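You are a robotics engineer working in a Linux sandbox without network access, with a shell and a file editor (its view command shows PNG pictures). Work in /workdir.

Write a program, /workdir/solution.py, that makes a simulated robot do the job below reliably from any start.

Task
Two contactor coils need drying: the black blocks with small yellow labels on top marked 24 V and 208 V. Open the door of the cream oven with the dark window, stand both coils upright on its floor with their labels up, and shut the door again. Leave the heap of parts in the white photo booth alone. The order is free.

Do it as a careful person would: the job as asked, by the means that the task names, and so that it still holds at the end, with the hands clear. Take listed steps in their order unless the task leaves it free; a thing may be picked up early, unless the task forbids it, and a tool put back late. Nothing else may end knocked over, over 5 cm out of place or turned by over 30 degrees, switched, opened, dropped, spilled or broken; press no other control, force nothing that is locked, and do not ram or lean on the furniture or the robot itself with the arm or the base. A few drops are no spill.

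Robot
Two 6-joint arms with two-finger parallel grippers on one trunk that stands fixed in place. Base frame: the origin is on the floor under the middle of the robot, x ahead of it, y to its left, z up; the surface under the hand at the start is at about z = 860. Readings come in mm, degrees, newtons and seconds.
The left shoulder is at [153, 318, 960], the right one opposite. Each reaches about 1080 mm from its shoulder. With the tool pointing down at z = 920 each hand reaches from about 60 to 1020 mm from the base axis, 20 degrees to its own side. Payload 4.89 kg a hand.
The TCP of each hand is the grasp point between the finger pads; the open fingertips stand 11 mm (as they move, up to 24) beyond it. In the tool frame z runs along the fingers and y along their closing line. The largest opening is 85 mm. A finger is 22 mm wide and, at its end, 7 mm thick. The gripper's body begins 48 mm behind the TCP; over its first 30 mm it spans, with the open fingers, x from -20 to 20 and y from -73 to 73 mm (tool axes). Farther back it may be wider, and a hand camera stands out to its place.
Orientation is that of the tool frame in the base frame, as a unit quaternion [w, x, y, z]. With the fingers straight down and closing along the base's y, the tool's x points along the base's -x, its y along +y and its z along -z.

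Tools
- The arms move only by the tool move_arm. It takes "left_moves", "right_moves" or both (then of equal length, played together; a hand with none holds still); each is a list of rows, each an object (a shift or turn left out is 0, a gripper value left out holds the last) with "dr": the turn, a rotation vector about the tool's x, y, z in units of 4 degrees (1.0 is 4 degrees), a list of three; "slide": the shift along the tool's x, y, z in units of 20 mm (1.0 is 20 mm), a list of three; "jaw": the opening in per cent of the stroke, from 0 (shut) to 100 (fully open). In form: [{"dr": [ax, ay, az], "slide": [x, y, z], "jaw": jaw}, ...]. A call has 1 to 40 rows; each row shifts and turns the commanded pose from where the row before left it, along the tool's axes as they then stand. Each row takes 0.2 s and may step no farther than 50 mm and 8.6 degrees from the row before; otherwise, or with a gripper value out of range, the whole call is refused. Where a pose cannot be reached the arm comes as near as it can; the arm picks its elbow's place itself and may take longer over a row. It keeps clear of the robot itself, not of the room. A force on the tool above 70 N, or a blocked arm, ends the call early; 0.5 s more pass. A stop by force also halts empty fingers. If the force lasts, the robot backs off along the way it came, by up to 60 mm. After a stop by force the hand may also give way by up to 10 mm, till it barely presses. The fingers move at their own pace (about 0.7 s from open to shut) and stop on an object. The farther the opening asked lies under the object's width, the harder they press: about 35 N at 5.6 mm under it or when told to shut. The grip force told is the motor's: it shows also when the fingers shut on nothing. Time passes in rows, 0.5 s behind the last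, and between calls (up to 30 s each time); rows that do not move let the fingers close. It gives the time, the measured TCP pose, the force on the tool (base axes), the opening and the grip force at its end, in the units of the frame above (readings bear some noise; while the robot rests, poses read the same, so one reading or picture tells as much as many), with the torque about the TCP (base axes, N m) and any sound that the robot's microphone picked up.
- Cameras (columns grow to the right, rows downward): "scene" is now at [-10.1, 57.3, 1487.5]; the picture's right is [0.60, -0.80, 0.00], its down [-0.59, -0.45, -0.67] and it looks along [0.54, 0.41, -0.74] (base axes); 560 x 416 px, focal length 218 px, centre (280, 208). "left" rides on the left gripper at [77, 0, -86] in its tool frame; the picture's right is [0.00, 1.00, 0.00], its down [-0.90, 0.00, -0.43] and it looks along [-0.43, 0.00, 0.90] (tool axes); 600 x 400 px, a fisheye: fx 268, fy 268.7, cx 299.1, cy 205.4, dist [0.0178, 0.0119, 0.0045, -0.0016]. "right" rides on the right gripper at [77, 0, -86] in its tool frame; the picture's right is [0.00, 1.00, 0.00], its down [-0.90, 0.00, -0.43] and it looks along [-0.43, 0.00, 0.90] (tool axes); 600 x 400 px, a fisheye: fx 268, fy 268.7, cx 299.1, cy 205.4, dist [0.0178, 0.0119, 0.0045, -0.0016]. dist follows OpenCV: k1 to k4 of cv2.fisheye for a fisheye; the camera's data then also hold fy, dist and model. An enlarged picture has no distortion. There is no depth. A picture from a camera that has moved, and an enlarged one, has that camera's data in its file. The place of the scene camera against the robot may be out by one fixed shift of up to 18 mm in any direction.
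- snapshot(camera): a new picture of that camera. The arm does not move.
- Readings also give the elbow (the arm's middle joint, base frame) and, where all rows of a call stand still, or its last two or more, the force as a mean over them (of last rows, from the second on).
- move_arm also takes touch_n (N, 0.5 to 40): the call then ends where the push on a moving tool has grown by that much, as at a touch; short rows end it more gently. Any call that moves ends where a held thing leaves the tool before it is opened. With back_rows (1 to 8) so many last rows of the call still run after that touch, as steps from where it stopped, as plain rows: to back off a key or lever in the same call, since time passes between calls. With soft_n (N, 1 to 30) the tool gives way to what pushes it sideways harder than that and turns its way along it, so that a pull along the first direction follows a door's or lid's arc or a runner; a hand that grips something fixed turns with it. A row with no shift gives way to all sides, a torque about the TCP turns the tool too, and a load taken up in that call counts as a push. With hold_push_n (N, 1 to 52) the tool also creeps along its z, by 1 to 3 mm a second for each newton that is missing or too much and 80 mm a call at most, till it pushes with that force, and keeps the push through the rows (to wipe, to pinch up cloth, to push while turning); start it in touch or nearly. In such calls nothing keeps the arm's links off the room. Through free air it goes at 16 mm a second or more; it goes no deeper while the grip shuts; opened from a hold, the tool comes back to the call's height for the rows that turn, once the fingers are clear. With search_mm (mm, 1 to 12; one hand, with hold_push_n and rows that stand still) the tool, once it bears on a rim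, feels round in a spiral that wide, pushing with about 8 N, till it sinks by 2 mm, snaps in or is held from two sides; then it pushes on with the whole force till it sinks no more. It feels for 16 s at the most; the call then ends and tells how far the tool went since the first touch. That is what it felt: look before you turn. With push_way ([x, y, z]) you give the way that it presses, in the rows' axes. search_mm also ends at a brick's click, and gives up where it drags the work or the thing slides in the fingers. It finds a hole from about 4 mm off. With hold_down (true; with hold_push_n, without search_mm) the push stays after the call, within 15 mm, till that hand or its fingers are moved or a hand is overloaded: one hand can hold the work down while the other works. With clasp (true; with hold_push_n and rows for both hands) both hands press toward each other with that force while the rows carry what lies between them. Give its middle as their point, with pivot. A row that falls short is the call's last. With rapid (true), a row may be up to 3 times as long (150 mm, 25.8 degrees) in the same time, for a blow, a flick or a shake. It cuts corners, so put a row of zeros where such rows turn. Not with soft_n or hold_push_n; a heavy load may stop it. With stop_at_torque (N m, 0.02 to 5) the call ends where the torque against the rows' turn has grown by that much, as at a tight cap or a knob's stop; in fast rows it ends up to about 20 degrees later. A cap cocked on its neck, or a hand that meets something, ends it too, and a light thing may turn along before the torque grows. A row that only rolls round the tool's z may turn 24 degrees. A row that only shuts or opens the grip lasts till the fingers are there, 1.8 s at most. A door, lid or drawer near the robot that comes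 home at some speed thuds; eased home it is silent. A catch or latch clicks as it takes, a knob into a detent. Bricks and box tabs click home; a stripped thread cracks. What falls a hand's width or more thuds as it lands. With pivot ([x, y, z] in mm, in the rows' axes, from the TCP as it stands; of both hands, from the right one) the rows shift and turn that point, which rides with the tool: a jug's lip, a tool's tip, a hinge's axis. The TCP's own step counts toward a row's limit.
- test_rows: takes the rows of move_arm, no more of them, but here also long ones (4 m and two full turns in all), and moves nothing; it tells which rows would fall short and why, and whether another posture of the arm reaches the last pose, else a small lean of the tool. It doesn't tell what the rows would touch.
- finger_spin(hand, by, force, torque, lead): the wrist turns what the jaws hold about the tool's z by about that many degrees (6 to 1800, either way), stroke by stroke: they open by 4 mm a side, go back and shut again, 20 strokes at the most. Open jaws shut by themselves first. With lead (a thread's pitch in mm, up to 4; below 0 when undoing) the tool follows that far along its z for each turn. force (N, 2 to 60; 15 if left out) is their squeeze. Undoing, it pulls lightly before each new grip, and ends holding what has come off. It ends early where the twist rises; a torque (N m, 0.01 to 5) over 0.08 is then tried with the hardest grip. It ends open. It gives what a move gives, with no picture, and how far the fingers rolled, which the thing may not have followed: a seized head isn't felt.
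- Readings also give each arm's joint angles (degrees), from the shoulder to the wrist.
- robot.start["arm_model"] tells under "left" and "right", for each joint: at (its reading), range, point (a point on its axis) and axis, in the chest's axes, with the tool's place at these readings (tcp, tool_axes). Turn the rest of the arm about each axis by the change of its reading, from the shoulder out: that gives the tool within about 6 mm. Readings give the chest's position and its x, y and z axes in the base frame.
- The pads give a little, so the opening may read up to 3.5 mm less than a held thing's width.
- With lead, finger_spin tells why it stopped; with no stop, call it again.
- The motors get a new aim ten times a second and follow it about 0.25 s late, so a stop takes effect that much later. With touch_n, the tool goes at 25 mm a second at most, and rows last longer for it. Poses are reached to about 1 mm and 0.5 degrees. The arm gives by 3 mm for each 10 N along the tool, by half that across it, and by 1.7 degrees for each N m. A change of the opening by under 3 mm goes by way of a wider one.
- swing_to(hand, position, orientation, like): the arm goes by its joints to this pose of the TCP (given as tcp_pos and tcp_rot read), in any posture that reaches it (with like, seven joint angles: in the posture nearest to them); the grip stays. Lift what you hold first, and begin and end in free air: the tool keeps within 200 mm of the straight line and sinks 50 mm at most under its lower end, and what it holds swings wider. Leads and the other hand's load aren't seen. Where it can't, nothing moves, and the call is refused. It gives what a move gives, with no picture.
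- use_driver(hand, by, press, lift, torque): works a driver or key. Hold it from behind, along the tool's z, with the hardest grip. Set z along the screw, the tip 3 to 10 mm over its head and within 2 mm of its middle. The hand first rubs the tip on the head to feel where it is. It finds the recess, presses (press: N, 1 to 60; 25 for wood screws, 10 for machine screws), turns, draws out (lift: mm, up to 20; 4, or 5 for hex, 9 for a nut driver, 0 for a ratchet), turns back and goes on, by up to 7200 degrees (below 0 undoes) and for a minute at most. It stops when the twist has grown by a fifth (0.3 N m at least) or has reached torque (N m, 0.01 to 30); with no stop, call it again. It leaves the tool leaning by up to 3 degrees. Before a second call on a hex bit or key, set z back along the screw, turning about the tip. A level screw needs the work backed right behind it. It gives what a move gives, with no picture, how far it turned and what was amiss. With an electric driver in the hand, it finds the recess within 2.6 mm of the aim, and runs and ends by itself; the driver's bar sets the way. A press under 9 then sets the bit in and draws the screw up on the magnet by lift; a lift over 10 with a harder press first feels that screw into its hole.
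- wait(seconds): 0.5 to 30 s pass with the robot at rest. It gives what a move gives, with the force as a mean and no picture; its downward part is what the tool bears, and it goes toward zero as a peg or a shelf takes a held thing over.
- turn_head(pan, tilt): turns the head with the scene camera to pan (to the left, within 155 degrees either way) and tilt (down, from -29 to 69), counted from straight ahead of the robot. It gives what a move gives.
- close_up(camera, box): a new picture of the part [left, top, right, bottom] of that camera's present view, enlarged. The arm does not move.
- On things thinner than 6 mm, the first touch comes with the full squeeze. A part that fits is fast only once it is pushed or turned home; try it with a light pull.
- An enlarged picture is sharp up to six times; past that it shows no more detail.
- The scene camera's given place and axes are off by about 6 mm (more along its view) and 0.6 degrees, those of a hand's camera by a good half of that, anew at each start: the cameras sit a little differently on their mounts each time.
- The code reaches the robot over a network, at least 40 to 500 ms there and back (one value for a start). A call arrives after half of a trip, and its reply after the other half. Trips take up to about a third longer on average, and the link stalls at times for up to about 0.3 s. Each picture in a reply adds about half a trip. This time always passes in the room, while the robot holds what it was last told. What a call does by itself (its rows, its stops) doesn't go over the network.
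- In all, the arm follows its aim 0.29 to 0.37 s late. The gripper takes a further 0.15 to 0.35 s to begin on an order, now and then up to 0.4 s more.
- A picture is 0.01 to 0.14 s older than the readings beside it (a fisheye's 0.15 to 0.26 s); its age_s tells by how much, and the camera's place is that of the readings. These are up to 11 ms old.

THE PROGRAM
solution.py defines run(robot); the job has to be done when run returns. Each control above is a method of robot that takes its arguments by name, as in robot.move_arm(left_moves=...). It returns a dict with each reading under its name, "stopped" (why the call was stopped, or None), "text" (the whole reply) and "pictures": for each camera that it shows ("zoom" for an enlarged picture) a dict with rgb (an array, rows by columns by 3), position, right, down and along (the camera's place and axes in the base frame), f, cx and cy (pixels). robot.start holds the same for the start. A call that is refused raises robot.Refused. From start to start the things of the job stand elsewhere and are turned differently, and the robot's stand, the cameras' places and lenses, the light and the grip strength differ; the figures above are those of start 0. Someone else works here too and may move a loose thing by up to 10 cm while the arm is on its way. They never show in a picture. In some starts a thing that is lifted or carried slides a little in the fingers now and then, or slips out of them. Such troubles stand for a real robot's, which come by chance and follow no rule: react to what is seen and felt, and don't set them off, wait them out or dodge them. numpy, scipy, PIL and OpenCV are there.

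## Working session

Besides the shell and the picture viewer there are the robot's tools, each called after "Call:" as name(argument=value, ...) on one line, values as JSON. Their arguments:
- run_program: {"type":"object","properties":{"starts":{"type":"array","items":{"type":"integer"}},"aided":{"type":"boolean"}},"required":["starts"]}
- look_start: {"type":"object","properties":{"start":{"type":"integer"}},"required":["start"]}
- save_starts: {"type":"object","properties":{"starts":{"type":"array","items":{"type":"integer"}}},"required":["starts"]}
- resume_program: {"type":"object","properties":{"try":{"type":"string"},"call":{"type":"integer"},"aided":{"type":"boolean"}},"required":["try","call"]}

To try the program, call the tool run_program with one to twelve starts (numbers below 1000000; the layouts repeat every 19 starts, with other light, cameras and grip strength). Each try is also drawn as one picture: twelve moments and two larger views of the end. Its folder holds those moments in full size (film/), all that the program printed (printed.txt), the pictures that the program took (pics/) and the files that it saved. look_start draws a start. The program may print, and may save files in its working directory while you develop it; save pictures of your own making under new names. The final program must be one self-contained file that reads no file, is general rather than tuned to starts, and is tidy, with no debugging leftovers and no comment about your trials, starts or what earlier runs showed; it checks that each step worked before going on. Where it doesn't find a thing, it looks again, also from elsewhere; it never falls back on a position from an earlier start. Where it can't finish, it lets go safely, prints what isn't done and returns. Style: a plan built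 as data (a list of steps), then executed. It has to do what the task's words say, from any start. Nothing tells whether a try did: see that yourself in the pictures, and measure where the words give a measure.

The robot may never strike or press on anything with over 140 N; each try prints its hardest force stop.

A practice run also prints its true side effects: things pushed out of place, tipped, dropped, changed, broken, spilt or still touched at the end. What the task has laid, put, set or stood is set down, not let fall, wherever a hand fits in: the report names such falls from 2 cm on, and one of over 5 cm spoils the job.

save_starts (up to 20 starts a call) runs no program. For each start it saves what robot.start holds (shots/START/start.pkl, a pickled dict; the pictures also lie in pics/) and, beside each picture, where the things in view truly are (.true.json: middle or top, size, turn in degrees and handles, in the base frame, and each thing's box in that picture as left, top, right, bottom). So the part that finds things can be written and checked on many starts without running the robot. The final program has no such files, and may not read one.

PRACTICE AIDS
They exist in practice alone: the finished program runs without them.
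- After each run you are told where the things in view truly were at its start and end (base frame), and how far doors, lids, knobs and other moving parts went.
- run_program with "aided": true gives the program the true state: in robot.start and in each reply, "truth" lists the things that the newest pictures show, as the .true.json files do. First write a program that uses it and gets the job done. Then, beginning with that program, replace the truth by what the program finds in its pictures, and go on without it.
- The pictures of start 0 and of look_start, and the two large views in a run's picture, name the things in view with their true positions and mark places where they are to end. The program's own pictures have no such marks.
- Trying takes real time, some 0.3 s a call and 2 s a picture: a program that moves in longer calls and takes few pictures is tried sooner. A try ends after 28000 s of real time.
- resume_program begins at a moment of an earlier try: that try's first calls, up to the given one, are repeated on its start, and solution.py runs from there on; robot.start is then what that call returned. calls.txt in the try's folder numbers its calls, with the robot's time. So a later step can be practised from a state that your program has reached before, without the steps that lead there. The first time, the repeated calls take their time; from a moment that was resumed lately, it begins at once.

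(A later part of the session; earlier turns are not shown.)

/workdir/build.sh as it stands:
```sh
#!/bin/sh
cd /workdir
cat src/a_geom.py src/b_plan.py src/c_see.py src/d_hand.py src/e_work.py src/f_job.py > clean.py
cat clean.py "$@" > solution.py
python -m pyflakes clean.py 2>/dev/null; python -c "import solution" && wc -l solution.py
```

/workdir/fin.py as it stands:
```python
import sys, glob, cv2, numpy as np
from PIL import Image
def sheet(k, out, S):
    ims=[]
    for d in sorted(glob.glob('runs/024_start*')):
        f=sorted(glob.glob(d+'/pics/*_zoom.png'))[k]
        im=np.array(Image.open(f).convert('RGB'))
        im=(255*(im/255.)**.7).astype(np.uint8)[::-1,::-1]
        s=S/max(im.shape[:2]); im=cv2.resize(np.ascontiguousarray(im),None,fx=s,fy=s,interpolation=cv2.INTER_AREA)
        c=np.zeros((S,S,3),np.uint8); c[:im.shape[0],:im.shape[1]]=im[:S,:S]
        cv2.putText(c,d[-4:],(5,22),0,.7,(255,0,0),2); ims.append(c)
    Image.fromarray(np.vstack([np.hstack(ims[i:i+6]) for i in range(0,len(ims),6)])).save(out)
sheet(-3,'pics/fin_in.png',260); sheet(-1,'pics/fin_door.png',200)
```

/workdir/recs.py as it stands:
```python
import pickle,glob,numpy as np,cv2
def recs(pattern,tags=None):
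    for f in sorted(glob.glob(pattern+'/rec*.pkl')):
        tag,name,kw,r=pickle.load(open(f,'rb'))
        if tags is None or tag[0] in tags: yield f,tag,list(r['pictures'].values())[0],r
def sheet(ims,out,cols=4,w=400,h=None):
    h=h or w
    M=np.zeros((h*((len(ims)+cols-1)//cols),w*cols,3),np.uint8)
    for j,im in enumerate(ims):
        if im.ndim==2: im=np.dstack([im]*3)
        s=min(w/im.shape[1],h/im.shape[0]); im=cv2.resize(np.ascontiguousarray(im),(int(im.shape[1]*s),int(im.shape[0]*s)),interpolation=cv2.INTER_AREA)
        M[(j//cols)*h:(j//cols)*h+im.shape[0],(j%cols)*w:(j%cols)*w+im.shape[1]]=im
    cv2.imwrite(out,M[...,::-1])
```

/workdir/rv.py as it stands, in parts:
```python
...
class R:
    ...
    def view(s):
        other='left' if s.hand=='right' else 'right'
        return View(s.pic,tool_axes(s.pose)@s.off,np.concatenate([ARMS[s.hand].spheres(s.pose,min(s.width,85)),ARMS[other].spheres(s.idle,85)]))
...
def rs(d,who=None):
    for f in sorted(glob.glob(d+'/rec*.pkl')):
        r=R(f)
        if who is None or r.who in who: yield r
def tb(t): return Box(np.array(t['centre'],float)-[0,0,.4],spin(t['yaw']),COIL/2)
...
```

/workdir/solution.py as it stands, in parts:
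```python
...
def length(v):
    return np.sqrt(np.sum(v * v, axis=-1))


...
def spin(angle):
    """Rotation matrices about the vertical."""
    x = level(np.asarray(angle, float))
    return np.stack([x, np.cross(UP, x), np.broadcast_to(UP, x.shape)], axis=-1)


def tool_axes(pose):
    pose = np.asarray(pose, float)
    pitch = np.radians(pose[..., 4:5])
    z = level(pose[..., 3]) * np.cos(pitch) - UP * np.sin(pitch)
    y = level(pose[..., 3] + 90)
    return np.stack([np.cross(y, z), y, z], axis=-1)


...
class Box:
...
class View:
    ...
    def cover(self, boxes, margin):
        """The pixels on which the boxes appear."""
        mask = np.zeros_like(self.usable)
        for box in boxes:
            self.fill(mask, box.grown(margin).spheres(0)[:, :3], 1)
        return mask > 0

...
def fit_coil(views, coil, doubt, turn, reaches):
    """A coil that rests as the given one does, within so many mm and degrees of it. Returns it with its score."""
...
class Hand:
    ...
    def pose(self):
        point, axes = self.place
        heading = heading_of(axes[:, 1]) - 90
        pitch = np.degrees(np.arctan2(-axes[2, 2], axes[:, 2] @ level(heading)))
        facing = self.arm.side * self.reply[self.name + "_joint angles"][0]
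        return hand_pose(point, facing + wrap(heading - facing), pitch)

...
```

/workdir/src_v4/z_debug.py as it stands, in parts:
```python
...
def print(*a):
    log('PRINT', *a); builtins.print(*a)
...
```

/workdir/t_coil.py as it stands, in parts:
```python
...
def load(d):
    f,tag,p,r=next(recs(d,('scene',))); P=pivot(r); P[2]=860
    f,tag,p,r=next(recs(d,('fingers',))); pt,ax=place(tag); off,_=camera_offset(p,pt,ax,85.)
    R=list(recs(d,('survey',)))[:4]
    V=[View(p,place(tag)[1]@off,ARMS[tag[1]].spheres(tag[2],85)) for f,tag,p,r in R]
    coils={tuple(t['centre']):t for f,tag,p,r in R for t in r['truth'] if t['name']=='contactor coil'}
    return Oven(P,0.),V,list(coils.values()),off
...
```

Call:
run_program(starts=[2000,2002,2004,2006,2008,2009,2011,2012,2018,2022], aided=false)

```text
start 2000: the program ran to its end; ended at 231 s after 92 calls; force stops 0; side effects: none; picture: runs/025_start2000/film.png
truly, at the start (base frame, mm): dryer door middle [880.0, 297.0, 988.0], turned to 0.0 degrees (shut 0.0, open 110.0); contactor coil middle [588.0, 344.0, 896.0], turned 14.0 degrees; coil dryer chamber top [990.0, 293.0, 900.0], turned -90.0 degrees; contactor coil middle [477.0, 330.0, 896.0], turned 85.0 degrees; lid middle [620.0, 30.0, 949.0], turned -90.0 degrees; test card middle [460.0, 25.0, 860.0], turned 0.0 degrees; screw jar middle [620.0, 30.0, 906.0], turned -90.0 degrees; kitchen scale tare button middle [464.0, -205.0, 879.0], slid to -0.0 (shut 0.0, open 2.0); kitchen scale middle [550.0, -150.0, 869.0], turned -90.0 degrees
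truly, at the end (base frame, mm): dryer door middle [880.0, 297.0, 988.0], turned to -0.0 degrees (shut 0.0, open 110.0); contactor coil middle [934.0, 273.0, 936.0], turned 10.0 degrees; coil dryer chamber top [990.0, 293.0, 900.0], turned -90.0 degrees; contactor coil middle [933.0, 338.0, 936.0], turned 30.0 degrees; kitchen scale tare button middle [464.0, -205.0, 879.0], slid to -0.0 (shut 0.0, open 2.0); kitchen scale middle [550.0, -150.0, 869.0], turned -90.0 degrees
truly, parts that move: dryer door turns from 0 (shut) to 110 (open) degrees: 0 at the start, 0 to 106.1 on the way, -0 at the end; kitchen scale tare button slides from 0 (shut) to 2 (open) mm: -0 at the start, -0 to -0 on the way, -0 at the end; dryer heat dial turns from -50 (shut) to 50 (open) degrees: -50 at the start, -50 to -50 on the way, -50 at the end; dryer heat switch turns from -25 (shut) to 25 (open) degrees: -25 at the start, -25 to -25 on the way, -25 at the end; printer power switch turns from -25 (shut) to 25 (open) degrees: -25 at the start, -25 to -25 on the way, -25 at the end; print key slides from 0 (shut) to 4 (open) mm: -0 at the start, -0 to -0 on the way, -0 at the end; printer lid turns from 0 (shut) to 105 (open) degrees: -0 at the start, -0 to -0 on the way, -0 at the end
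Done: both coils stand in the oven and its door is shut.

start 2002: the program ran to its end; ended at 340 s after 127 calls; force stops 0; side effects: none; picture: runs/025_start2002/film.png
truly, at the start (base frame, mm): dryer door middle [829.0, -253.0, 988.0], turned to 0.0 degrees (shut 0.0, open 110.0); contactor coil middle [720.0, -438.0, 896.0], turned 156.0 degrees; coil dryer chamber top [940.0, -257.0, 900.0], turned -90.0 degrees; contactor coil middle [552.0, -183.0, 896.0], turned 78.0 degrees; lid middle [570.0, -520.0, 949.0], turned -90.0 degrees; screw jar middle [570.0, -520.0, 906.0], turned -90.0 degrees; test card middle [410.0, -525.0, 860.0], turned 0.0 degrees; rubber stamp middle [666.0, -540.0, 899.0], turned -80.0 degrees; dryer heat dial middle [831.0, -400.0, 986.0], turned to -50.0 degrees (shut -50.0, open 50.0); kitchen scale middle [500.0, -700.0, 869.0], turned -90.0 degrees; ink pad middle [751.0, -530.0, 866.0], turned -90.0 degrees; dryer heat switch middle [825.0, -400.0, 915.0], turned to -25.0 degrees (shut -25.0, open 25.0)
truly, at the end (base frame, mm): dryer door middle [829.0, -253.0, 988.0], turned to 0.0 degrees (shut 0.0, open 110.0); contactor coil middle [886.0, -208.0, 936.0], turned -160.0 degrees; coil dryer chamber top [940.0, -257.0, 900.0], turned -90.0 degrees; contactor coil middle [889.0, -300.0, 936.0], turned -8.0 degrees; lid middle [570.0, -520.0, 949.0], turned -90.0 degrees; test card middle [410.0, -525.0, 860.0], turned 0.0 degrees; screw jar middle [570.0, -520.0, 906.0], turned -90.0 degrees
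truly, parts that move: dryer door turns from 0 (shut) to 110 (open) degrees: 0 at the start, 0 to 106.3 on the way, 0 at the end; dryer heat dial turns from -50 (shut) to 50 (open) degrees: -50 at the start, -50 to -50 on the way, -50 at the end; dryer heat switch turns from -25 (shut) to 25 (open) degrees: -25 at the start, -25 to -25 on the way, -25 at the end; printer power switch turns from -25 (shut) to 25 (open) degrees: -25 at the start, -25 to -25 on the way, -25 at the end; kitchen scale tare button slides from 0 (shut) to 2 (open) mm: -0 at the start, -0 to -0 on the way, -0 at the end; print key slides from 0 (shut) to 4 (open) mm: -0 at the start, -0 to -0 on the way, -0 at the end; printer lid turns from 0 (shut) to 105 (open) degrees: -0 at the start, -0 to -0 on the way, -0 at the end
stand the first coil in the oven: the coil has slid too far in the fingers
stand the first coil in the oven: no way to move a coil to a better place
Done: both coils stand in the oven and its door is shut.

start 2004: the program ran to its end; ended at 358 s after 122 calls; force stops 0; side effects: none; picture: runs/025_start2004/film.png
truly, at the start (base frame, mm): dryer door middle [730.0, 247.0, 988.0], turned to 0.0 degrees (shut 0.0, open 110.0); contactor coil middle [256.0, 264.0, 896.0], turned -12.0 degrees; coil dryer chamber top [840.0, 243.0, 900.0], turned -90.0 degrees; contactor coil middle [459.0, 201.0, 896.0], turned -48.0 degrees; lid middle [470.0, -20.0, 949.0], turned -90.0 degrees; screw jar middle [470.0, -20.0, 906.0], turned -90.0 degrees; rubber stamp middle [600.0, 34.0, 899.0], turned -80.0 degrees; dryer heat dial middle [731.0, 100.0, 986.0], turned to -50.0 degrees (shut -50.0, open 50.0); test card middle [310.0, -25.0, 860.0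], turned 0.0 degrees; kitchen scale middle [400.0, -200.0, 869.0], turned -90.0 degrees; printer power switch middle [707.0, -176.0, 945.0], turned to -25.0 degrees (shut -25.0, open 25.0); ink pad middle [685.0, 44.0, 866.0], turned -90.0 degrees; dryer heat switch middle [726.0, 100.0, 915.0], turned to -25.0 degrees (shut -25.0, open 25.0); print key middle [712.0, -240.0, 935.0], slid to -0.0 (shut 0.0, open 4.0); kitchen scale tare button middle [314.0, -255.0, 879.0], slid to -0.0 (shut 0.0, open 2.0); label roll middle [600.0, -300.0, 886.0], turned -90.0 degrees
truly, at the end (base frame, mm): dryer door middle [730.0, 247.0, 988.0], turned to -0.0 degrees (shut 0.0, open 110.0); contactor coil middle [789.0, 223.0, 936.0], turned -170.0 degrees; coil dryer chamber top [840.0, 243.0, 900.0], turned -90.0 degrees; contactor coil middle [787.0, 291.0, 936.0], turned -145.0 degrees; kitchen scale tare button middle [314.0, -255.0, 879.0], slid to -0.0 (shut 0.0, open 2.0); kitchen scale middle [400.0, -200.0, 869.0], turned -90.0 degrees; label roll middle [600.0, -300.0, 886.0], turned -90.0 degrees; lid middle [470.0, -20.0, 949.0], turned -90.0 degrees
truly, parts that move: dryer door turns from 0 (shut) to 110 (open) degrees: 0 at the start, 0 to 107.1 on the way, -0 at the end; dryer heat dial turns from -50 (shut) to 50 (open) degrees: -50 at the start, -50 to -50 on the way, -50 at the end; printer power switch turns from -25 (shut) to 25 (open) degrees: -25 at the start, -25 to -25 on the way, -25 at the end; dryer heat switch turns from -25 (shut) to 25 (open) degrees: -25 at the start, -25 to -25 on the way, -25 at the end; print key slides from 0 (shut) to 4 (open) mm: -0 at the start, -0 to -0 on the way, -0 at the end; kitchen scale tare button slides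 from 0 (shut) to 2 (open) mm: -0 at the start, -0 to -0 on the way, -0 at the end; printer lid turns from 0 (shut) to 105 (open) degrees: -0 at the start, -0 to -0 on the way, -0 at the end
Done: both coils stand in the oven and its door is shut.

start 2006: the program ran to its end; ended at 382 s after 136 calls; force stops 0; side effects: none; picture: runs/025_start2006/film.png
truly, at the start (base frame, mm): dryer door middle [829.0, -252.0, 988.0], turned to 0.0 degrees (shut 0.0, open 110.0); contactor coil middle [476.0, -172.0, 896.0], turned -150.0 degrees; coil dryer chamber top [940.0, -257.0, 900.0], turned -90.0 degrees; contactor coil middle [523.0, -245.0, 896.0], turned 124.0 degrees; lid middle [570.0, -520.0, 949.0], turned -90.0 degrees; screw jar middle [570.0, -520.0, 906.0], turned -90.0 degrees; test card middle [410.0, -525.0, 860.0], turned 0.0 degrees; rubber stamp middle [700.0, -456.0, 899.0], turned -80.0 degrees; kitchen scale middle [500.0, -700.0, 869.0], turned -90.0 degrees; dryer heat dial middle [831.0, -400.0, 986.0], turned to -50.0 degrees (shut -50.0, open 50.0); ink pad middle [785.0, -446.0, 866.0], turned -90.0 degrees; dryer heat switch middle [826.0, -400.0, 915.0], turned to -25.0 degrees (shut -25.0, open 25.0); kitchen scale tare button middle [414.0, -755.0, 879.0], slid to -0.0 (shut 0.0, open 2.0); printer power switch middle [807.0, -676.0, 945.0], turned to -25.0 degrees (shut -25.0, open 25.0)
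truly, at the end (base frame, mm): dryer door middle [829.0, -252.0, 988.0], turned to -0.0 degrees (shut 0.0, open 110.0); contactor coil middle [874.0, -298.0, 936.0], turned 172.0 degrees; coil dryer chamber top [940.0, -257.0, 900.0], turned -90.0 degrees; contactor coil middle [885.0, -210.0, 936.0], turned 20.0 degrees; lid middle [570.0, -520.0, 949.0], turned -90.0 degrees; test card middle [410.0, -525.0, 860.0], turned 0.0 degrees; screw jar middle [570.0, -520.0, 906.0], turned -90.0 degrees
truly, parts that move: dryer door turns from 0 (shut) to 110 (open) degrees: 0 at the start, 0 to 107 on the way, -0 at the end; dryer heat dial turns from -50 (shut) to 50 (open) degrees: -50 at the start, -50 to -50 on the way, -50 at the end; dryer heat switch turns from -25 (shut) to 25 (open) degrees: -25 at the start, -25 to -25 on the way, -25 at the end; kitchen scale tare button slides from 0 (shut) to 2 (open) mm: -0 at the start, -0 to -0 on the way, -0 at the end; printer power switch turns from -25 (shut) to 25 (open) degrees: -25 at the start, -25 to -25 on the way, -25 at the end; print key slides from 0 (shut) to 4 (open) mm: -0 at the start, -0 to -0 on the way, -0 at the end; printer lid turns from 0 (shut) to 105 (open) degrees: -0 at the start, -0 to -0 on the way, -0 at the end
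stand the first coil in the oven: the coil has slid too far in the fingers
stand the second coil in the oven: the coil does not stand in the oven
Done: both coils stand in the oven and its door is shut.

start 2008: the program ran to its end; ended at 249 s after 92 calls; force stops 0; side effects: none; picture: runs/025_start2008/film.png
truly, at the start (base frame, mm): dryer door middle [929.0, 348.0, 988.0], turned to 0.0 degrees (shut 0.0, open 110.0); contactor coil middle [458.0, 157.0, 896.0], turned 172.0 degrees; coil dryer chamber top [1040.0, 343.0, 900.0], turned -90.0 degrees; contactor coil middle [705.0, 165.0, 896.0], turned 158.0 degrees; lid middle [670.0, 80.0, 949.0], turned -90.0 degrees; test card middle [510.0, 75.0, 860.0], turned 0.0 degrees; kitchen scale tare button middle [514.0, -155.0, 879.0], slid to -0.0 (shut 0.0, open 2.0); kitchen scale middle [600.0, -100.0, 869.0], turned -90.0 degrees; screw jar middle [670.0, 80.0, 906.0], turned -90.0 degrees; rubber stamp middle [800.0, 26.0, 899.0], turned -80.0 degrees
truly, at the end (base frame, mm): dryer door middle [929.0, 348.0, 988.0], turned to -0.0 degrees (shut 0.0, open 110.0); contactor coil middle [989.0, 325.0, 936.0], turned -176.0 degrees; coil dryer chamber top [1040.0, 343.0, 900.0], turned -90.0 degrees; contactor coil middle [990.0, 392.0, 936.0], turned -150.0 degrees; kitchen scale tare button middle [514.0, -155.0, 879.0], slid to -0.0 (shut 0.0, open 2.0)
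truly, parts that move: dryer door turns from 0 (shut) to 110 (open) degrees: 0 at the start, 0 to 107.3 on the way, -0 at the end; kitchen scale tare button slides from 0 (shut) to 2 (open) mm: -0 at the start, -0 to -0 on the way, -0 at the end; dryer heat dial turns from -50 (shut) to 50 (open) degrees: -50 at the start, -50 to -50 on the way, -50 at the end; dryer heat switch turns from -25 (shut) to 25 (open) degrees: -25 at the start, -25 to -25 on the way, -25 at the end; print key slides from 0 (shut) to 4 (open) mm: -0 at the start, -0 to -0 on the way, -0 at the end; printer power switch turns from -25 (shut) to 25 (open) degrees: -25 at the start, -25 to -25 on the way, -25 at the end; printer lid turns from 0 (shut) to 105 (open) degrees: -0 at the start, -0 to -0 on the way, -0 at the end
Done: both coils stand in the oven and its door is shut.

start 2009: the program ran to its end; ended at 324 s after 115 calls; force stops 0; side effects: none; picture: runs/025_start2009/film.png
truly, at the start (base frame, mm): dryer door middle [780.0, 397.0, 988.0], turned to 0.0 degrees (shut 0.0, open 110.0); contactor coil middle [646.0, 286.0, 896.0], turned -165.0 degrees; coil dryer chamber top [890.0, 393.0, 900.0], turned -90.0 degrees; contactor coil middle [528.0, 313.0, 896.0], turned 83.0 degrees; lid middle [520.0, 130.0, 949.0], turned -90.0 degrees; kitchen scale middle [450.0, -50.0, 869.0], turned -90.0 degrees; kitchen scale tare button middle [364.0, -105.0, 879.0], slid to -0.0 (shut 0.0, open 2.0); screw jar middle [520.0, 130.0, 906.0], turned -90.0 degrees; test card middle [360.0, 125.0, 860.0], turned 0.0 degrees; rubber stamp middle [612.0, 110.0, 899.0], turned -80.0 degrees; label roll middle [650.0, -150.0, 886.0], turned -90.0 degrees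; printer power switch middle [757.0, -26.0, 945.0], turned to -25.0 degrees (shut -25.0, open 25.0)
truly, at the end (base frame, mm): dryer door middle [780.0, 397.0, 988.0], turned to -0.0 degrees (shut 0.0, open 110.0); contactor coil middle [832.0, 439.0, 936.0], turned -156.0 degrees; coil dryer chamber top [890.0, 393.0, 900.0], turned -90.0 degrees; contactor coil middle [838.0, 372.0, 936.0], turned 9.0 degrees; lid middle [520.0, 130.0, 949.0], turned -90.0 degrees; kitchen scale tare button middle [364.0, -105.0, 879.0], slid to -0.0 (shut 0.0, open 2.0); screw jar middle [520.0, 130.0, 906.0], turned -90.0 degrees; test card middle [360.0, 125.0, 860.0], turned 0.0 degrees
truly, parts that move: dryer door turns from 0 (shut) to 110 (open) degrees: 0 at the start, 0 to 106.8 on the way, -0 at the end; kitchen scale tare button slides from 0 (shut) to 2 (open) mm: -0 at the start, -0 to -0 on the way, -0 at the end; printer power switch turns from -25 (shut) to 25 (open) degrees: -25 at the start, -25 to -25 on the way, -25 at the end; dryer heat dial turns from -50 (shut) to 50 (open) degrees: -50 at the start, -50 to -50 on the way, -50 at the end; dryer heat switch turns from -25 (shut) to 25 (open) degrees: -25 at the start, -25 to -25 on the way, -25 at the end; print key slides from 0 (shut) to 4 (open) mm: -0 at the start, -0 to -0 on the way, -0 at the end; printer lid turns from 0 (shut) to 105 (open) degrees: -0 at the start, -0 to -0 on the way, -0 at the end
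stand the second coil in the oven: the coil is no longer where it was
Done: both coils stand in the oven and its door is shut.

start 2011: the program ran to its end; ended at 312 s after 115 calls; force stops 0; side effects: none; picture: runs/025_start2011/film.png
truly, at the start (base frame, mm): dryer door middle [780.0, 297.0, 988.0], turned to 0.0 degrees (shut 0.0, open 110.0); contactor coil middle [381.0, 167.0, 896.0], turned -99.0 degrees; contactor coil middle [523.0, 219.0, 896.0], turned -129.0 degrees; lid middle [520.0, 30.0, 949.0], turned -90.0 degrees; screw jar middle [520.0, 30.0, 906.0], turned -90.0 degrees; test card middle [360.0, 25.0, 860.0], turned 0.0 degrees; kitchen scale middle [450.0, -150.0, 869.0], turned -90.0 degrees; kitchen scale tare button middle [364.0, -205.0, 879.0], slid to -0.0 (shut 0.0, open 2.0); rubber stamp middle [650.0, 95.0, 899.0], turned -80.0 degrees
truly, at the end (base frame, mm): dryer door middle [780.0, 297.0, 988.0], turned to -0.0 degrees (shut 0.0, open 110.0); contactor coil middle [837.0, 276.0, 936.0], turned 10.0 degrees; coil dryer chamber top [890.0, 293.0, 900.0], turned -90.0 degrees; contactor coil middle [838.0, 342.0, 936.0], turned -150.0 degrees; kitchen scale tare button middle [364.0, -205.0, 879.0], slid to -0.0 (shut 0.0, open 2.0); kitchen scale middle [450.0, -150.0, 869.0], turned -90.0 degrees; lid middle [520.0, 30.0, 949.0], turned -90.0 degrees
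truly, parts that move: dryer door turns from 0 (shut) to 110 (open) degrees: 0 at the start, 0 to 106.8 on the way, -0 at the end; kitchen scale tare button slides from 0 (shut) to 2 (open) mm: -0 at the start, -0 to -0 on the way, -0 at the end; dryer heat dial turns from -50 (shut) to 50 (open) degrees: -50 at the start, -50 to -50 on the way, -50 at the end; dryer heat switch turns from -25 (shut) to 25 (open) degrees: -25 at the start, -25 to -25 on the way, -25 at the end; printer power switch turns from -25 (shut) to 25 (open) degrees: -25 at the start, -25 to -25 on the way, -25 at the end; print key slides from 0 (shut) to 4 (open) mm: -0 at the start, -0 to -0 on the way, -0 at the end; printer lid turns from 0 (shut) to 105 (open) degrees: -0 at the start, -0 to -0 on the way, -0 at the end
stand the second coil in the oven: the coil has slid too far in the fingers
Done: both coils stand in the oven and its door is shut.

start 2012: the program ran to its end; ended at 273 s after 103 calls; force stops 0; side effects: none; picture: runs/025_start2012/film.png
truly, at the start (base frame, mm): dryer door middle [829.0, -253.0, 988.0], turned to 0.0 degrees (shut 0.0, open 110.0); contactor coil middle [415.0, -356.0, 896.0], turned 174.0 degrees; coil dryer chamber top [940.0, -257.0, 900.0], turned -90.0 degrees; contactor coil middle [555.0, -172.0, 896.0], turned -52.0 degrees; lid middle [570.0, -520.0, 949.0], turned -90.0 degrees; screw jar middle [570.0, -520.0, 906.0], turned -90.0 degrees; test card middle [410.0, -525.0, 860.0], turned 0.0 degrees; kitchen scale middle [500.0, -700.0, 869.0], turned -90.0 degrees; rubber stamp middle [700.0, -388.0, 899.0], turned -80.0 degrees; kitchen scale tare button middle [414.0, -755.0, 879.0], slid to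 -0.0 (shut 0.0, open 2.0); dryer heat dial middle [831.0, -400.0, 986.0], turned to -50.0 degrees (shut -50.0, open 50.0)
truly, at the end (base frame, mm): dryer door middle [829.0, -253.0, 988.0], turned to -0.0 degrees (shut 0.0, open 110.0); contactor coil middle [890.0, -278.0, 936.0], turned 5.0 degrees; coil dryer chamber top [940.0, -257.0, 900.0], turned -90.0 degrees; contactor coil middle [893.0, -208.0, 936.0], turned 20.0 degrees; lid middle [570.0, -520.0, 949.0], turned -90.0 degrees; test card middle [410.0, -525.0, 860.0], turned 0.0 degrees; screw jar middle [570.0, -520.0, 906.0], turned -90.0 degrees
truly, parts that move: dryer door turns from 0 (shut) to 110 (open) degrees: 0 at the start, 0 to 107.6 on the way, -0 at the end; kitchen scale tare button slides from 0 (shut) to 2 (open) mm: -0 at the start, -0 to -0 on the way, -0 at the end; dryer heat dial turns from -50 (shut) to 50 (open) degrees: -50 at the start, -50 to -50 on the way, -50 at the end; dryer heat switch turns from -25 (shut) to 25 (open) degrees: -25 at the start, -25 to -25 on the way, -25 at the end; printer power switch turns from -25 (shut) to 25 (open) degrees: -25 at the start, -25 to -25 on the way, -25 at the end; print key slides from 0 (shut) to 4 (open) mm: -0 at the start, -0 to -0 on the way, -0 at the end; printer lid turns from 0 (shut) to 105 (open) degrees: -0 at the start, -0 to -0 on the way, -0 at the end
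Done: both coils stand in the oven and its door is shut.

start 2018: the program ran to its end; ended at 339 s after 130 calls; force stops 0; side effects: none; picture: runs/025_start2018/film.png
truly, at the start (base frame, mm): dryer door middle [730.0, 247.0, 988.0], turned to 0.0 degrees (shut 0.0, open 110.0); contactor coil middle [316.0, 163.0, 896.0], turned -19.0 degrees; contactor coil middle [253.0, 226.0, 896.0], turned -91.0 degrees; lid middle [470.0, -20.0, 949.0], turned -90.0 degrees; screw jar middle [470.0, -20.0, 906.0], turned -90.0 degrees; rubber stamp middle [600.0, -75.0, 899.0], turned -80.0 degrees; dryer heat dial middle [731.0, 100.0, 986.0], turned to -50.0 degrees (shut -50.0, open 50.0); test card middle [310.0, -25.0, 860.0], turned 0.0 degrees; kitchen scale middle [400.0, -200.0, 869.0], turned -90.0 degrees; dryer heat switch middle [726.0, 100.0, 915.0], turned to -25.0 degrees (shut -25.0, open 25.0); ink pad middle [685.0, -65.0, 866.0], turned -90.0 degrees; printer power switch middle [707.0, -176.0, 945.0], turned to -25.0 degrees (shut -25.0, open 25.0); print key middle [712.0, -240.0, 935.0], slid to -0.0 (shut 0.0, open 4.0); kitchen scale tare button middle [314.0, -255.0, 879.0], slid to -0.0 (shut 0.0, open 2.0); label roll middle [600.0, -300.0, 886.0], turned -90.0 degrees; printer lid middle [798.0, -210.0, 935.0], turned to -0.0 degrees (shut 0.0, open 105.0)
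truly, at the end (base frame, mm): dryer door middle [730.0, 247.0, 988.0], turned to 0.0 degrees (shut 0.0, open 110.0); contactor coil middle [786.0, 292.0, 936.0], turned -145.0 degrees; coil dryer chamber top [840.0, 243.0, 900.0], turned -90.0 degrees; contactor coil middle [787.0, 224.0, 936.0], turned -170.0 degrees; kitchen scale tare button middle [314.0, -255.0, 879.0], slid to -0.0 (shut 0.0, open 2.0); kitchen scale middle [400.0, -200.0, 869.0], turned -90.0 degrees; label roll middle [600.0, -300.0, 886.0], turned -90.0 degrees; lid middle [470.0, -20.0, 949.0], turned -90.0 degrees
truly, parts that move: dryer door turns from 0 (shut) to 110 (open) degrees: 0 at the start, 0 to 105.4 on the way, 0 at the end; dryer heat dial turns from -50 (shut) to 50 (open) degrees: -50 at the start, -50 to -50 on the way, -50 at the end; dryer heat switch turns from -25 (shut) to 25 (open) degrees: -25 at the start, -25 to -25 on the way, -25 at the end; printer power switch turns from -25 (shut) to 25 (open) degrees: -25 at the start, -25 to -25 on the way, -25 at the end; print key slides from 0 (shut) to 4 (open) mm: -0 at the start, -0 to -0 on the way, -0 at the end; kitchen scale tare button slides from 0 (shut) to 2 (open) mm: -0 at the start, -0 to -0 on the way, -0 at the end; printer lid turns from 0 (shut) to 105 (open) degrees: -0 at the start, -0 to -0 on the way, -0 at the end
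stand the first coil in the oven: the coil is no longer where it was
Done: both coils stand in the oven and its door is shut.

start 2022: the program ran to its end; ended at 391 s after 136 calls; force stops 0; side effects: none; picture: runs/025_start2022/film.png
truly, at the start (base frame, mm): dryer door middle [830.0, 347.0, 988.0], turned to 0.0 degrees (shut 0.0, open 110.0); contactor coil middle [609.0, 224.0, 896.0], turned -51.0 degrees; coil dryer chamber top [940.0, 343.0, 900.0], turned -90.0 degrees; contactor coil middle [518.0, 211.0, 896.0], turned -15.0 degrees; lid middle [570.0, 80.0, 949.0], turned -90.0 degrees; screw jar middle [570.0, 80.0, 906.0], turned -90.0 degrees; kitchen scale middle [500.0, -100.0, 869.0], turned -90.0 degrees; test card middle [410.0, 75.0, 860.0], turned 0.0 degrees; kitchen scale tare button middle [414.0, -155.0, 879.0], slid to -0.0 (shut 0.0, open 2.0); rubber stamp middle [659.0, 60.0, 899.0], turned -80.0 degrees; ink pad middle [744.0, 70.0, 866.0], turned -90.0 degrees; printer power switch middle [807.0, -76.0, 945.0], turned to -25.0 degrees (shut -25.0, open 25.0); label roll middle [700.0, -200.0, 886.0], turned -90.0 degrees; print key middle [812.0, -140.0, 935.0], slid to -0.0 (shut 0.0, open 4.0); dryer heat dial middle [831.0, 200.0, 986.0], turned to -50.0 degrees (shut -50.0, open 50.0)
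truly, at the end (base frame, mm): dryer door middle [830.0, 347.0, 988.0], turned to -0.0 degrees (shut 0.0, open 110.0); contactor coil middle [887.0, 398.0, 936.0], turned -150.0 degrees; coil dryer chamber top [940.0, 343.0, 900.0], turned -90.0 degrees; contactor coil middle [885.0, 333.0, 936.0], turned 10.0 degrees; kitchen scale tare button middle [414.0, -155.0, 879.0], slid to -0.0 (shut 0.0, open 2.0); lid middle [570.0, 80.0, 949.0], turned -90.0 degrees; kitchen scale middle [500.0, -100.0, 869.0], turned -90.0 degrees
truly, parts that move: dryer door turns from 0 (shut) to 110 (open) degrees: 0 at the start, 0 to 106.4 on the way, -0 at the end; kitchen scale tare button slides from 0 (shut) to 2 (open) mm: -0 at the start, -0 to -0 on the way, -0 at the end; printer power switch turns from -25 (shut) to 25 (open) degrees: -25 at the start, -25 to -25 on the way, -25 at the end; print key slides from 0 (shut) to 4 (open) mm: -0 at the start, -0 to -0 on the way, -0 at the end; dryer heat dial turns from -50 (shut) to 50 (open) degrees: -50 at the start, -50 to -50 on the way, -50 at the end; dryer heat switch turns from -25 (shut) to 25 (open) degrees: -25 at the start, -25 to -25 on the way, -25 at the end; printer lid turns from 0 (shut) to 105 (open) degrees: -0 at the start, -0 to -0 on the way, -0 at the end
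stand the first coil in the oven: the coil is no longer where it was
stand the second coil in the oven: the coil slipped out of the fingers
Done: both coils stand in the oven and its door is shut.
```

```bash
cd /workdir && cat > zs.py <<'EOF'
import glob, cv2, json, sys, numpy as np
from PIL import Image
S=150; rows=[]
for d in sys.argv[1:]:
    ims=[]
    fs=sorted(glob.glob(f'runs/025_start{d}/pics/*_zoom.png'))[5:]
    for f in fs:
        j=json.load(open(f[:-3]+'json'))
        if j['position'][2]<1040 and j['f']>0 and not (abs(j['position'][2]-1050)<25 and False):
            im=np.array(Image.open(f).convert('RGB'))[::-1,::-1]
            c=cv2.resize((255*(im/255.)**.7).astype(np.uint8),(S,S),interpolation=cv2.INTER_AREA)
            cv2.putText(c,d+' '+f.split('/')[-1][:3],(3,S-6),0,.5,(255,0,0),2); ims.append(c)
    ims=(ims+[np.zeros((S,S,3),np.uint8)]*9)[:9]; rows.append(np.hstack(ims))
Image.fromarray(np.vstack(rows)).save('pics/a.png')
EOF
python zs.py 2006 2009 2018 2022
sed -i "s#runs/024_start\*#runs/025_start*#; s#i:i+6#i:i+5#; s#len(ims),6#len(ims),5#" fin.py; python fin.py; python -c "
from PIL import Image; import numpy as np
a=np.array(Image.open('pics/fin_in.png').resize((1000,400))); b=np.array(Image.open('pics/fin_door.png')); Image.fromarray(np.vstack([a,b])).save('pics/fin.png')"
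```

```text
(no output)
```

View /workdir/pics/a.png

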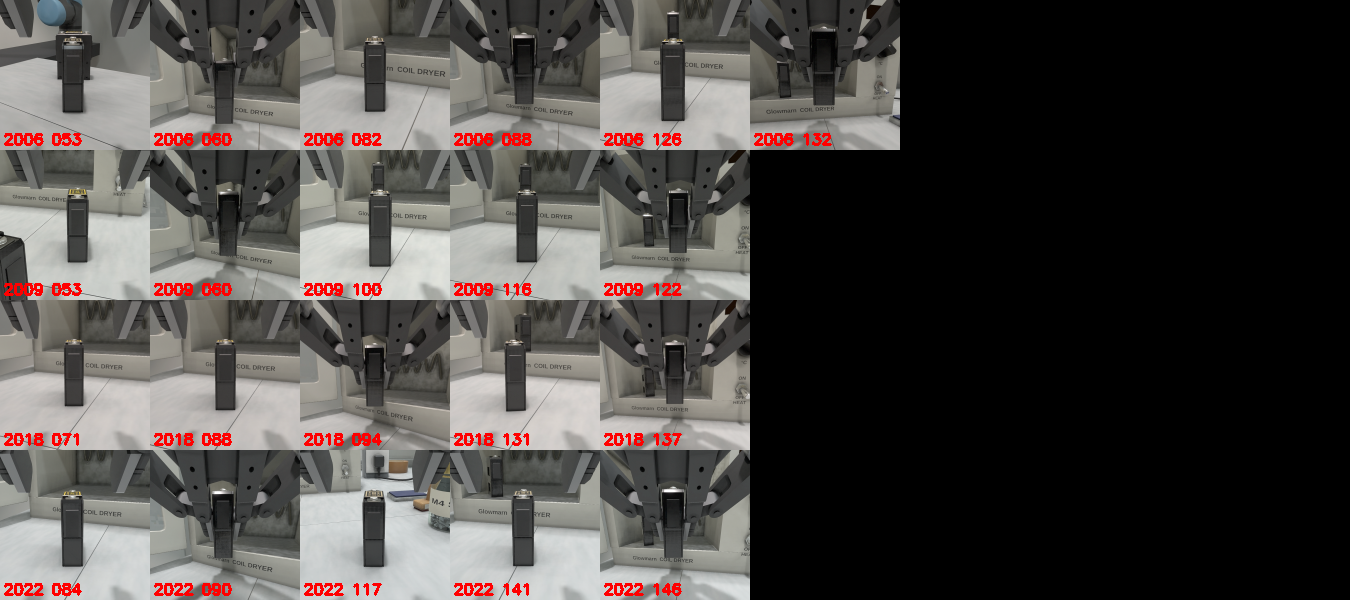

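View /workdir/pics/fin.png

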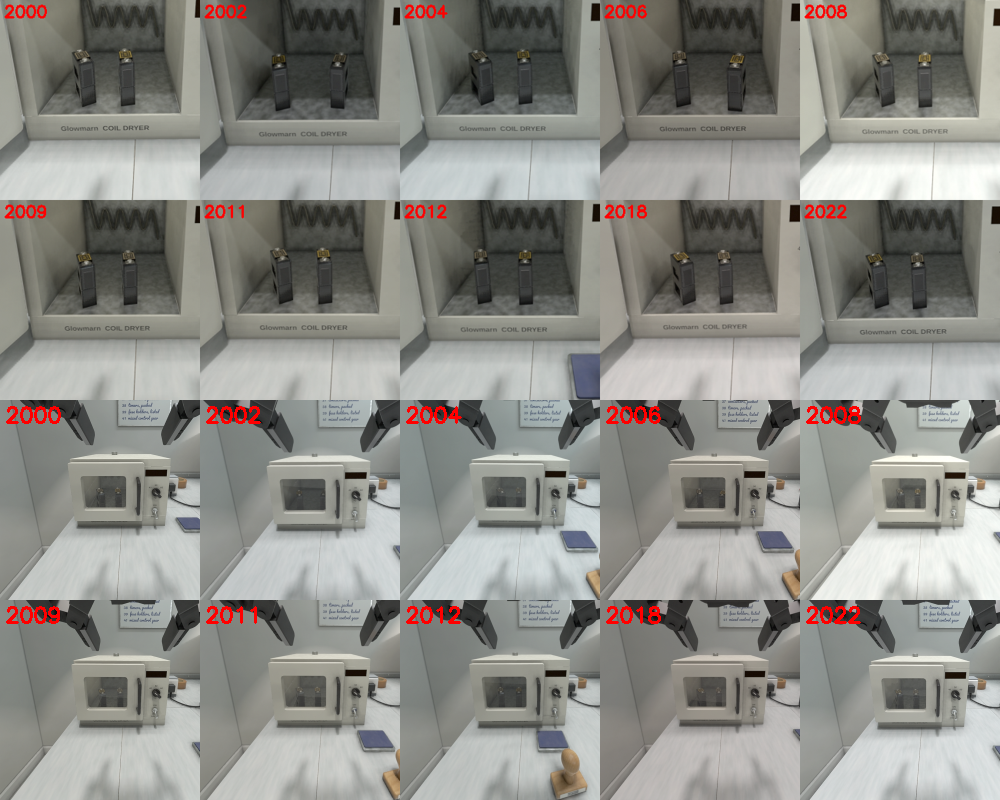

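```bash
cd /workdir && cp solution.py final_v2.py && cat > t_rc.py <<'EOF'
from rv import *
V={'now':(10,(2,1.2,.8)),'4':(8,(4,2,1)),'4/0':(0,(4,2,1)),'3':(6,(3,2,1)),'4,4':(4,(4,2,1)),'5':(5,(5,3,1.5))}
E={k:[] for k in V}; rng=np.random.default_rng(1); tags=[]
for d in sorted(glob.glob('runs/01[679]*')+glob.glob('runs/023*')):
    for r in rs(d,['fetch']):
        if not r.coils: continue
        t=min(r.coils,key=lambda t:length(t['centre']-(r.pose[:3]+100*tool_axes(r.pose)[:,2])))
        if t['tilt']>10: continue
        v=r.view(); v.usable[v.cover([tb(o) for o in r.coils if o is not t],3)]=0; c=tb(t)
        for _ in range(3):
            g=Box(c.centre+np.r_[rng.normal(0,2.5,2),0],spin(t['yaw']+rng.normal(0,1)),c.half); tags.append((d[5:],r.n))
            for k,(db,re) in V.items():
                s,val=fit_coil([v],g,db,0,re); E[k].append([*((s.centre-c.centre)@spin(r.pose[3]))[:2],val])
for k,e in E.items():
    e=np.array(e); print(f'{k:5s} n {len(e)} >6mm: {(abs(e[:,0])>6).sum()} ahead',np.percentile(e[:,0],[0,2,50,98,100]),'side',np.percentile(e[:,1],[0,100]),'score',100*np.percentile(e[:,2],[0,2,50]))
EOF
python t_rc.py
```

```text
now   n 153 >6mm: 0 ahead [-4.1 -3.3  0.2  2.2  2.6] side [-1.5  1.5] score [70.2 73.2 82.9]
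4     n 153 >6mm: 0 ahead [-3.4 -3.2  0.1  2.5  4.7] side [-1.5  1.4] score [75.6 75.9 84.7]
4/0   n 153 >6mm: 0 ahead [-3.4 -3.2  0.1  2.5  3.2] side [-1.5  1.3] score [75.6 75.9 84.7]
3     n 153 >6mm: 0 ahead [-3.9 -2.6  0.1  2.5  4.7] side [-1.5  1.5] score [75.6 76.2 84.8]
4,4   n 153 >6mm: 0 ahead [-3.4 -3.2  0.1  2.5  4.7] side [-1.5  1.4] score [75.6 75.9 84.7]
5     n 153 >6mm: 0 ahead [-5.  -4.7 -0.5  2.8  3.5] side [-1.7  1.5] score [76.1 78.2 87.2]
```

```bash
cd /workdir && ./build.sh src/z_debug.py
```

```text
1443 solution.py
```

Call:
run_program(starts=[2006,2009,2018], aided=true)

```text
start 2006: the program ran to its end; ended at 472 s after 171 calls; force stops 0; side effects: none; picture: runs/026_start2006/film.png
truly, at the start (base frame, mm): dryer door middle [829.0, -252.0, 988.0], turned to 0.0 degrees (shut 0.0, open 110.0); contactor coil middle [476.0, -172.0, 896.0], turned -150.0 degrees; coil dryer chamber top [940.0, -257.0, 900.0], turned -90.0 degrees; contactor coil middle [523.0, -245.0, 896.0], turned 124.0 degrees; lid middle [570.0, -520.0, 949.0], turned -90.0 degrees; screw jar middle [570.0, -520.0, 906.0], turned -90.0 degrees; test card middle [410.0, -525.0, 860.0], turned 0.0 degrees; rubber stamp middle [700.0, -456.0, 899.0], turned -80.0 degrees; kitchen scale middle [500.0, -700.0, 869.0], turned -90.0 degrees; dryer heat dial middle [831.0, -400.0, 986.0], turned to -50.0 degrees (shut -50.0, open 50.0); ink pad middle [785.0, -446.0, 866.0], turned -90.0 degrees; dryer heat switch middle [826.0, -400.0, 915.0], turned to -25.0 degrees (shut -25.0, open 25.0); kitchen scale tare button middle [414.0, -755.0, 879.0], slid to -0.0 (shut 0.0, open 2.0); printer power switch middle [807.0, -676.0, 945.0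], turned to -25.0 degrees (shut -25.0, open 25.0)
truly, at the end (base frame, mm): dryer door middle [829.0, -252.0, 988.0], turned to -0.0 degrees (shut 0.0, open 110.0); contactor coil middle [886.0, -275.0, 936.0], turned -175.0 degrees; coil dryer chamber top [940.0, -257.0, 900.0], turned -90.0 degrees; contactor coil middle [888.0, -208.0, 936.0], turned 21.0 degrees; lid middle [570.0, -520.0, 949.0], turned -90.0 degrees; test card middle [410.0, -525.0, 860.0], turned 0.0 degrees; screw jar middle [570.0, -520.0, 906.0], turned -90.0 degrees
truly, parts that move: dryer door turns from 0 (shut) to 110 (open) degrees: 0 at the start, 0 to 106.8 on the way, -0 at the end; dryer heat dial turns from -50 (shut) to 50 (open) degrees: -50 at the start, -50 to -50 on the way, -50 at the end; dryer heat switch turns from -25 (shut) to 25 (open) degrees: -25 at the start, -25 to -25 on the way, -25 at the end; kitchen scale tare button slides from 0 (shut) to 2 (open) mm: -0 at the start, -0 to -0 on the way, -0 at the end; printer power switch turns from -25 (shut) to 25 (open) degrees: -25 at the start, -25 to -25 on the way, -25 at the end; print key slides from 0 (shut) to 4 (open) mm: -0 at the start, -0 to -0 on the way, -0 at the end; printer lid turns from 0 (shut) to 105 (open) degrees: -0 at the start, -0 to -0 on the way, -0 at the end
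stand the first coil in the oven: the coil has slid too far in the fingers
stand the first coil in the oven: the coil has slid too far in the fingers
stand the first coil in the oven: the coil has slid too far in the fingers
Done: both coils stand in the oven and its door is shut.

start 2009: the program ran to its end; ended at 308 s after 112 calls; force stops 0; side effects: none; picture: runs/026_start2009/film.png
truly, at the start (base frame, mm): dryer door middle [780.0, 397.0, 988.0], turned to 0.0 degrees (shut 0.0, open 110.0); contactor coil middle [646.0, 286.0, 896.0], turned -165.0 degrees; coil dryer chamber top [890.0, 393.0, 900.0], turned -90.0 degrees; contactor coil middle [528.0, 313.0, 896.0], turned 83.0 degrees; lid middle [520.0, 130.0, 949.0], turned -90.0 degrees; kitchen scale middle [450.0, -50.0, 869.0], turned -90.0 degrees; kitchen scale tare button middle [364.0, -105.0, 879.0], slid to -0.0 (shut 0.0, open 2.0); screw jar middle [520.0, 130.0, 906.0], turned -90.0 degrees; test card middle [360.0, 125.0, 860.0], turned 0.0 degrees; rubber stamp middle [612.0, 110.0, 899.0], turned -80.0 degrees; label roll middle [650.0, -150.0, 886.0], turned -90.0 degrees; printer power switch middle [757.0, -26.0, 945.0], turned to -25.0 degrees (shut -25.0, open 25.0)
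truly, at the end (base frame, mm): dryer door middle [780.0, 397.0, 988.0], turned to -0.0 degrees (shut 0.0, open 110.0); contactor coil middle [837.0, 438.0, 936.0], turned -156.0 degrees; coil dryer chamber top [890.0, 393.0, 900.0], turned -90.0 degrees; contactor coil middle [838.0, 373.0, 936.0], turned 4.0 degrees; lid middle [520.0, 130.0, 949.0], turned -90.0 degrees; screw jar middle [520.0, 130.0, 906.0], turned -90.0 degrees; kitchen scale tare button middle [364.0, -105.0, 879.0], slid to -0.0 (shut 0.0, open 2.0); test card middle [360.0, 125.0, 860.0], turned 0.0 degrees
truly, parts that move: dryer door turns from 0 (shut) to 110 (open) degrees: 0 at the start, 0 to 106.2 on the way, -0 at the end; kitchen scale tare button slides from 0 (shut) to 2 (open) mm: -0 at the start, -0 to -0 on the way, -0 at the end; printer power switch turns from -25 (shut) to 25 (open) degrees: -25 at the start, -25 to -25 on the way, -25 at the end; dryer heat dial turns from -50 (shut) to 50 (open) degrees: -50 at the start, -50 to -50 on the way, -50 at the end; dryer heat switch turns from -25 (shut) to 25 (open) degrees: -25 at the start, -25 to -25 on the way, -25 at the end; print key slides from 0 (shut) to 4 (open) mm: -0 at the start, -0 to -0 on the way, -0 at the end; printer lid turns from 0 (shut) to 105 (open) degrees: -0 at the start, -0 to -0 on the way, -0 at the end
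Done: both coils stand in the oven and its door is shut.

start 2018: the program ran to its end; ended at 428 s after 173 calls; force stops 0; side effects: none; picture: runs/026_start2018/film.png
truly, at the start (base frame, mm): dryer door middle [730.0, 247.0, 988.0], turned to 0.0 degrees (shut 0.0, open 110.0); contactor coil middle [316.0, 163.0, 896.0], turned -19.0 degrees; contactor coil middle [253.0, 226.0, 896.0], turned -91.0 degrees; lid middle [470.0, -20.0, 949.0], turned -90.0 degrees; screw jar middle [470.0, -20.0, 906.0], turned -90.0 degrees; rubber stamp middle [600.0, -75.0, 899.0], turned -80.0 degrees; dryer heat dial middle [731.0, 100.0, 986.0], turned to -50.0 degrees (shut -50.0, open 50.0); test card middle [310.0, -25.0, 860.0], turned 0.0 degrees; kitchen scale middle [400.0, -200.0, 869.0], turned -90.0 degrees; dryer heat switch middle [726.0, 100.0, 915.0], turned to -25.0 degrees (shut -25.0, open 25.0); ink pad middle [685.0, -65.0, 866.0], turned -90.0 degrees; printer power switch middle [707.0, -176.0, 945.0], turned to -25.0 degrees (shut -25.0, open 25.0); print key middle [712.0, -240.0, 935.0], slid to -0.0 (shut 0.0, open 4.0); kitchen scale tare button middle [314.0, -255.0, 879.0], slid to -0.0 (shut 0.0, open 2.0); label roll middle [600.0, -300.0, 886.0], turned -90.0 degrees; printer lid middle [798.0, -210.0, 935.0], turned to -0.0 degrees (shut 0.0, open 105.0)
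truly, at the end (base frame, mm): dryer door middle [730.0, 247.0, 988.0], turned to -0.0 degrees (shut 0.0, open 110.0); contactor coil middle [786.0, 291.0, 936.0], turned -145.0 degrees; coil dryer chamber top [840.0, 243.0, 900.0], turned -90.0 degrees; contactor coil middle [789.0, 224.0, 936.0], turned -170.0 degrees; kitchen scale tare button middle [314.0, -255.0, 879.0], slid to -0.0 (shut 0.0, open 2.0); kitchen scale middle [400.0, -200.0, 869.0], turned -90.0 degrees; label roll middle [600.0, -300.0, 886.0], turned -90.0 degrees; lid middle [470.0, -20.0, 949.0], turned -90.0 degrees
truly, parts that move: dryer door turns from 0 (shut) to 110 (open) degrees: 0 at the start, 0 to 105.7 on the way, -0 at the end; dryer heat dial turns from -50 (shut) to 50 (open) degrees: -50 at the start, -50 to -50 on the way, -50 at the end; dryer heat switch turns from -25 (shut) to 25 (open) degrees: -25 at the start, -25 to -25 on the way, -25 at the end; printer power switch turns from -25 (shut) to 25 (open) degrees: -25 at the start, -25 to -25 on the way, -25 at the end; print key slides from 0 (shut) to 4 (open) mm: -0 at the start, -0 to -0 on the way, -0 at the end; kitchen scale tare button slides from 0 (shut) to 2 (open) mm: -0 at the start, -0 to -0 on the way, -0 at the end; printer lid turns from 0 (shut) to 105 (open) degrees: -0 at the start, -0 to -0 on the way, -0 at the end
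stand the first coil in the oven: the coil has slid too far in the fingers
stand the first coil in the oven: the coil has slid too far in the fingers
Done: both coils stand in the oven and its door is shut.
```

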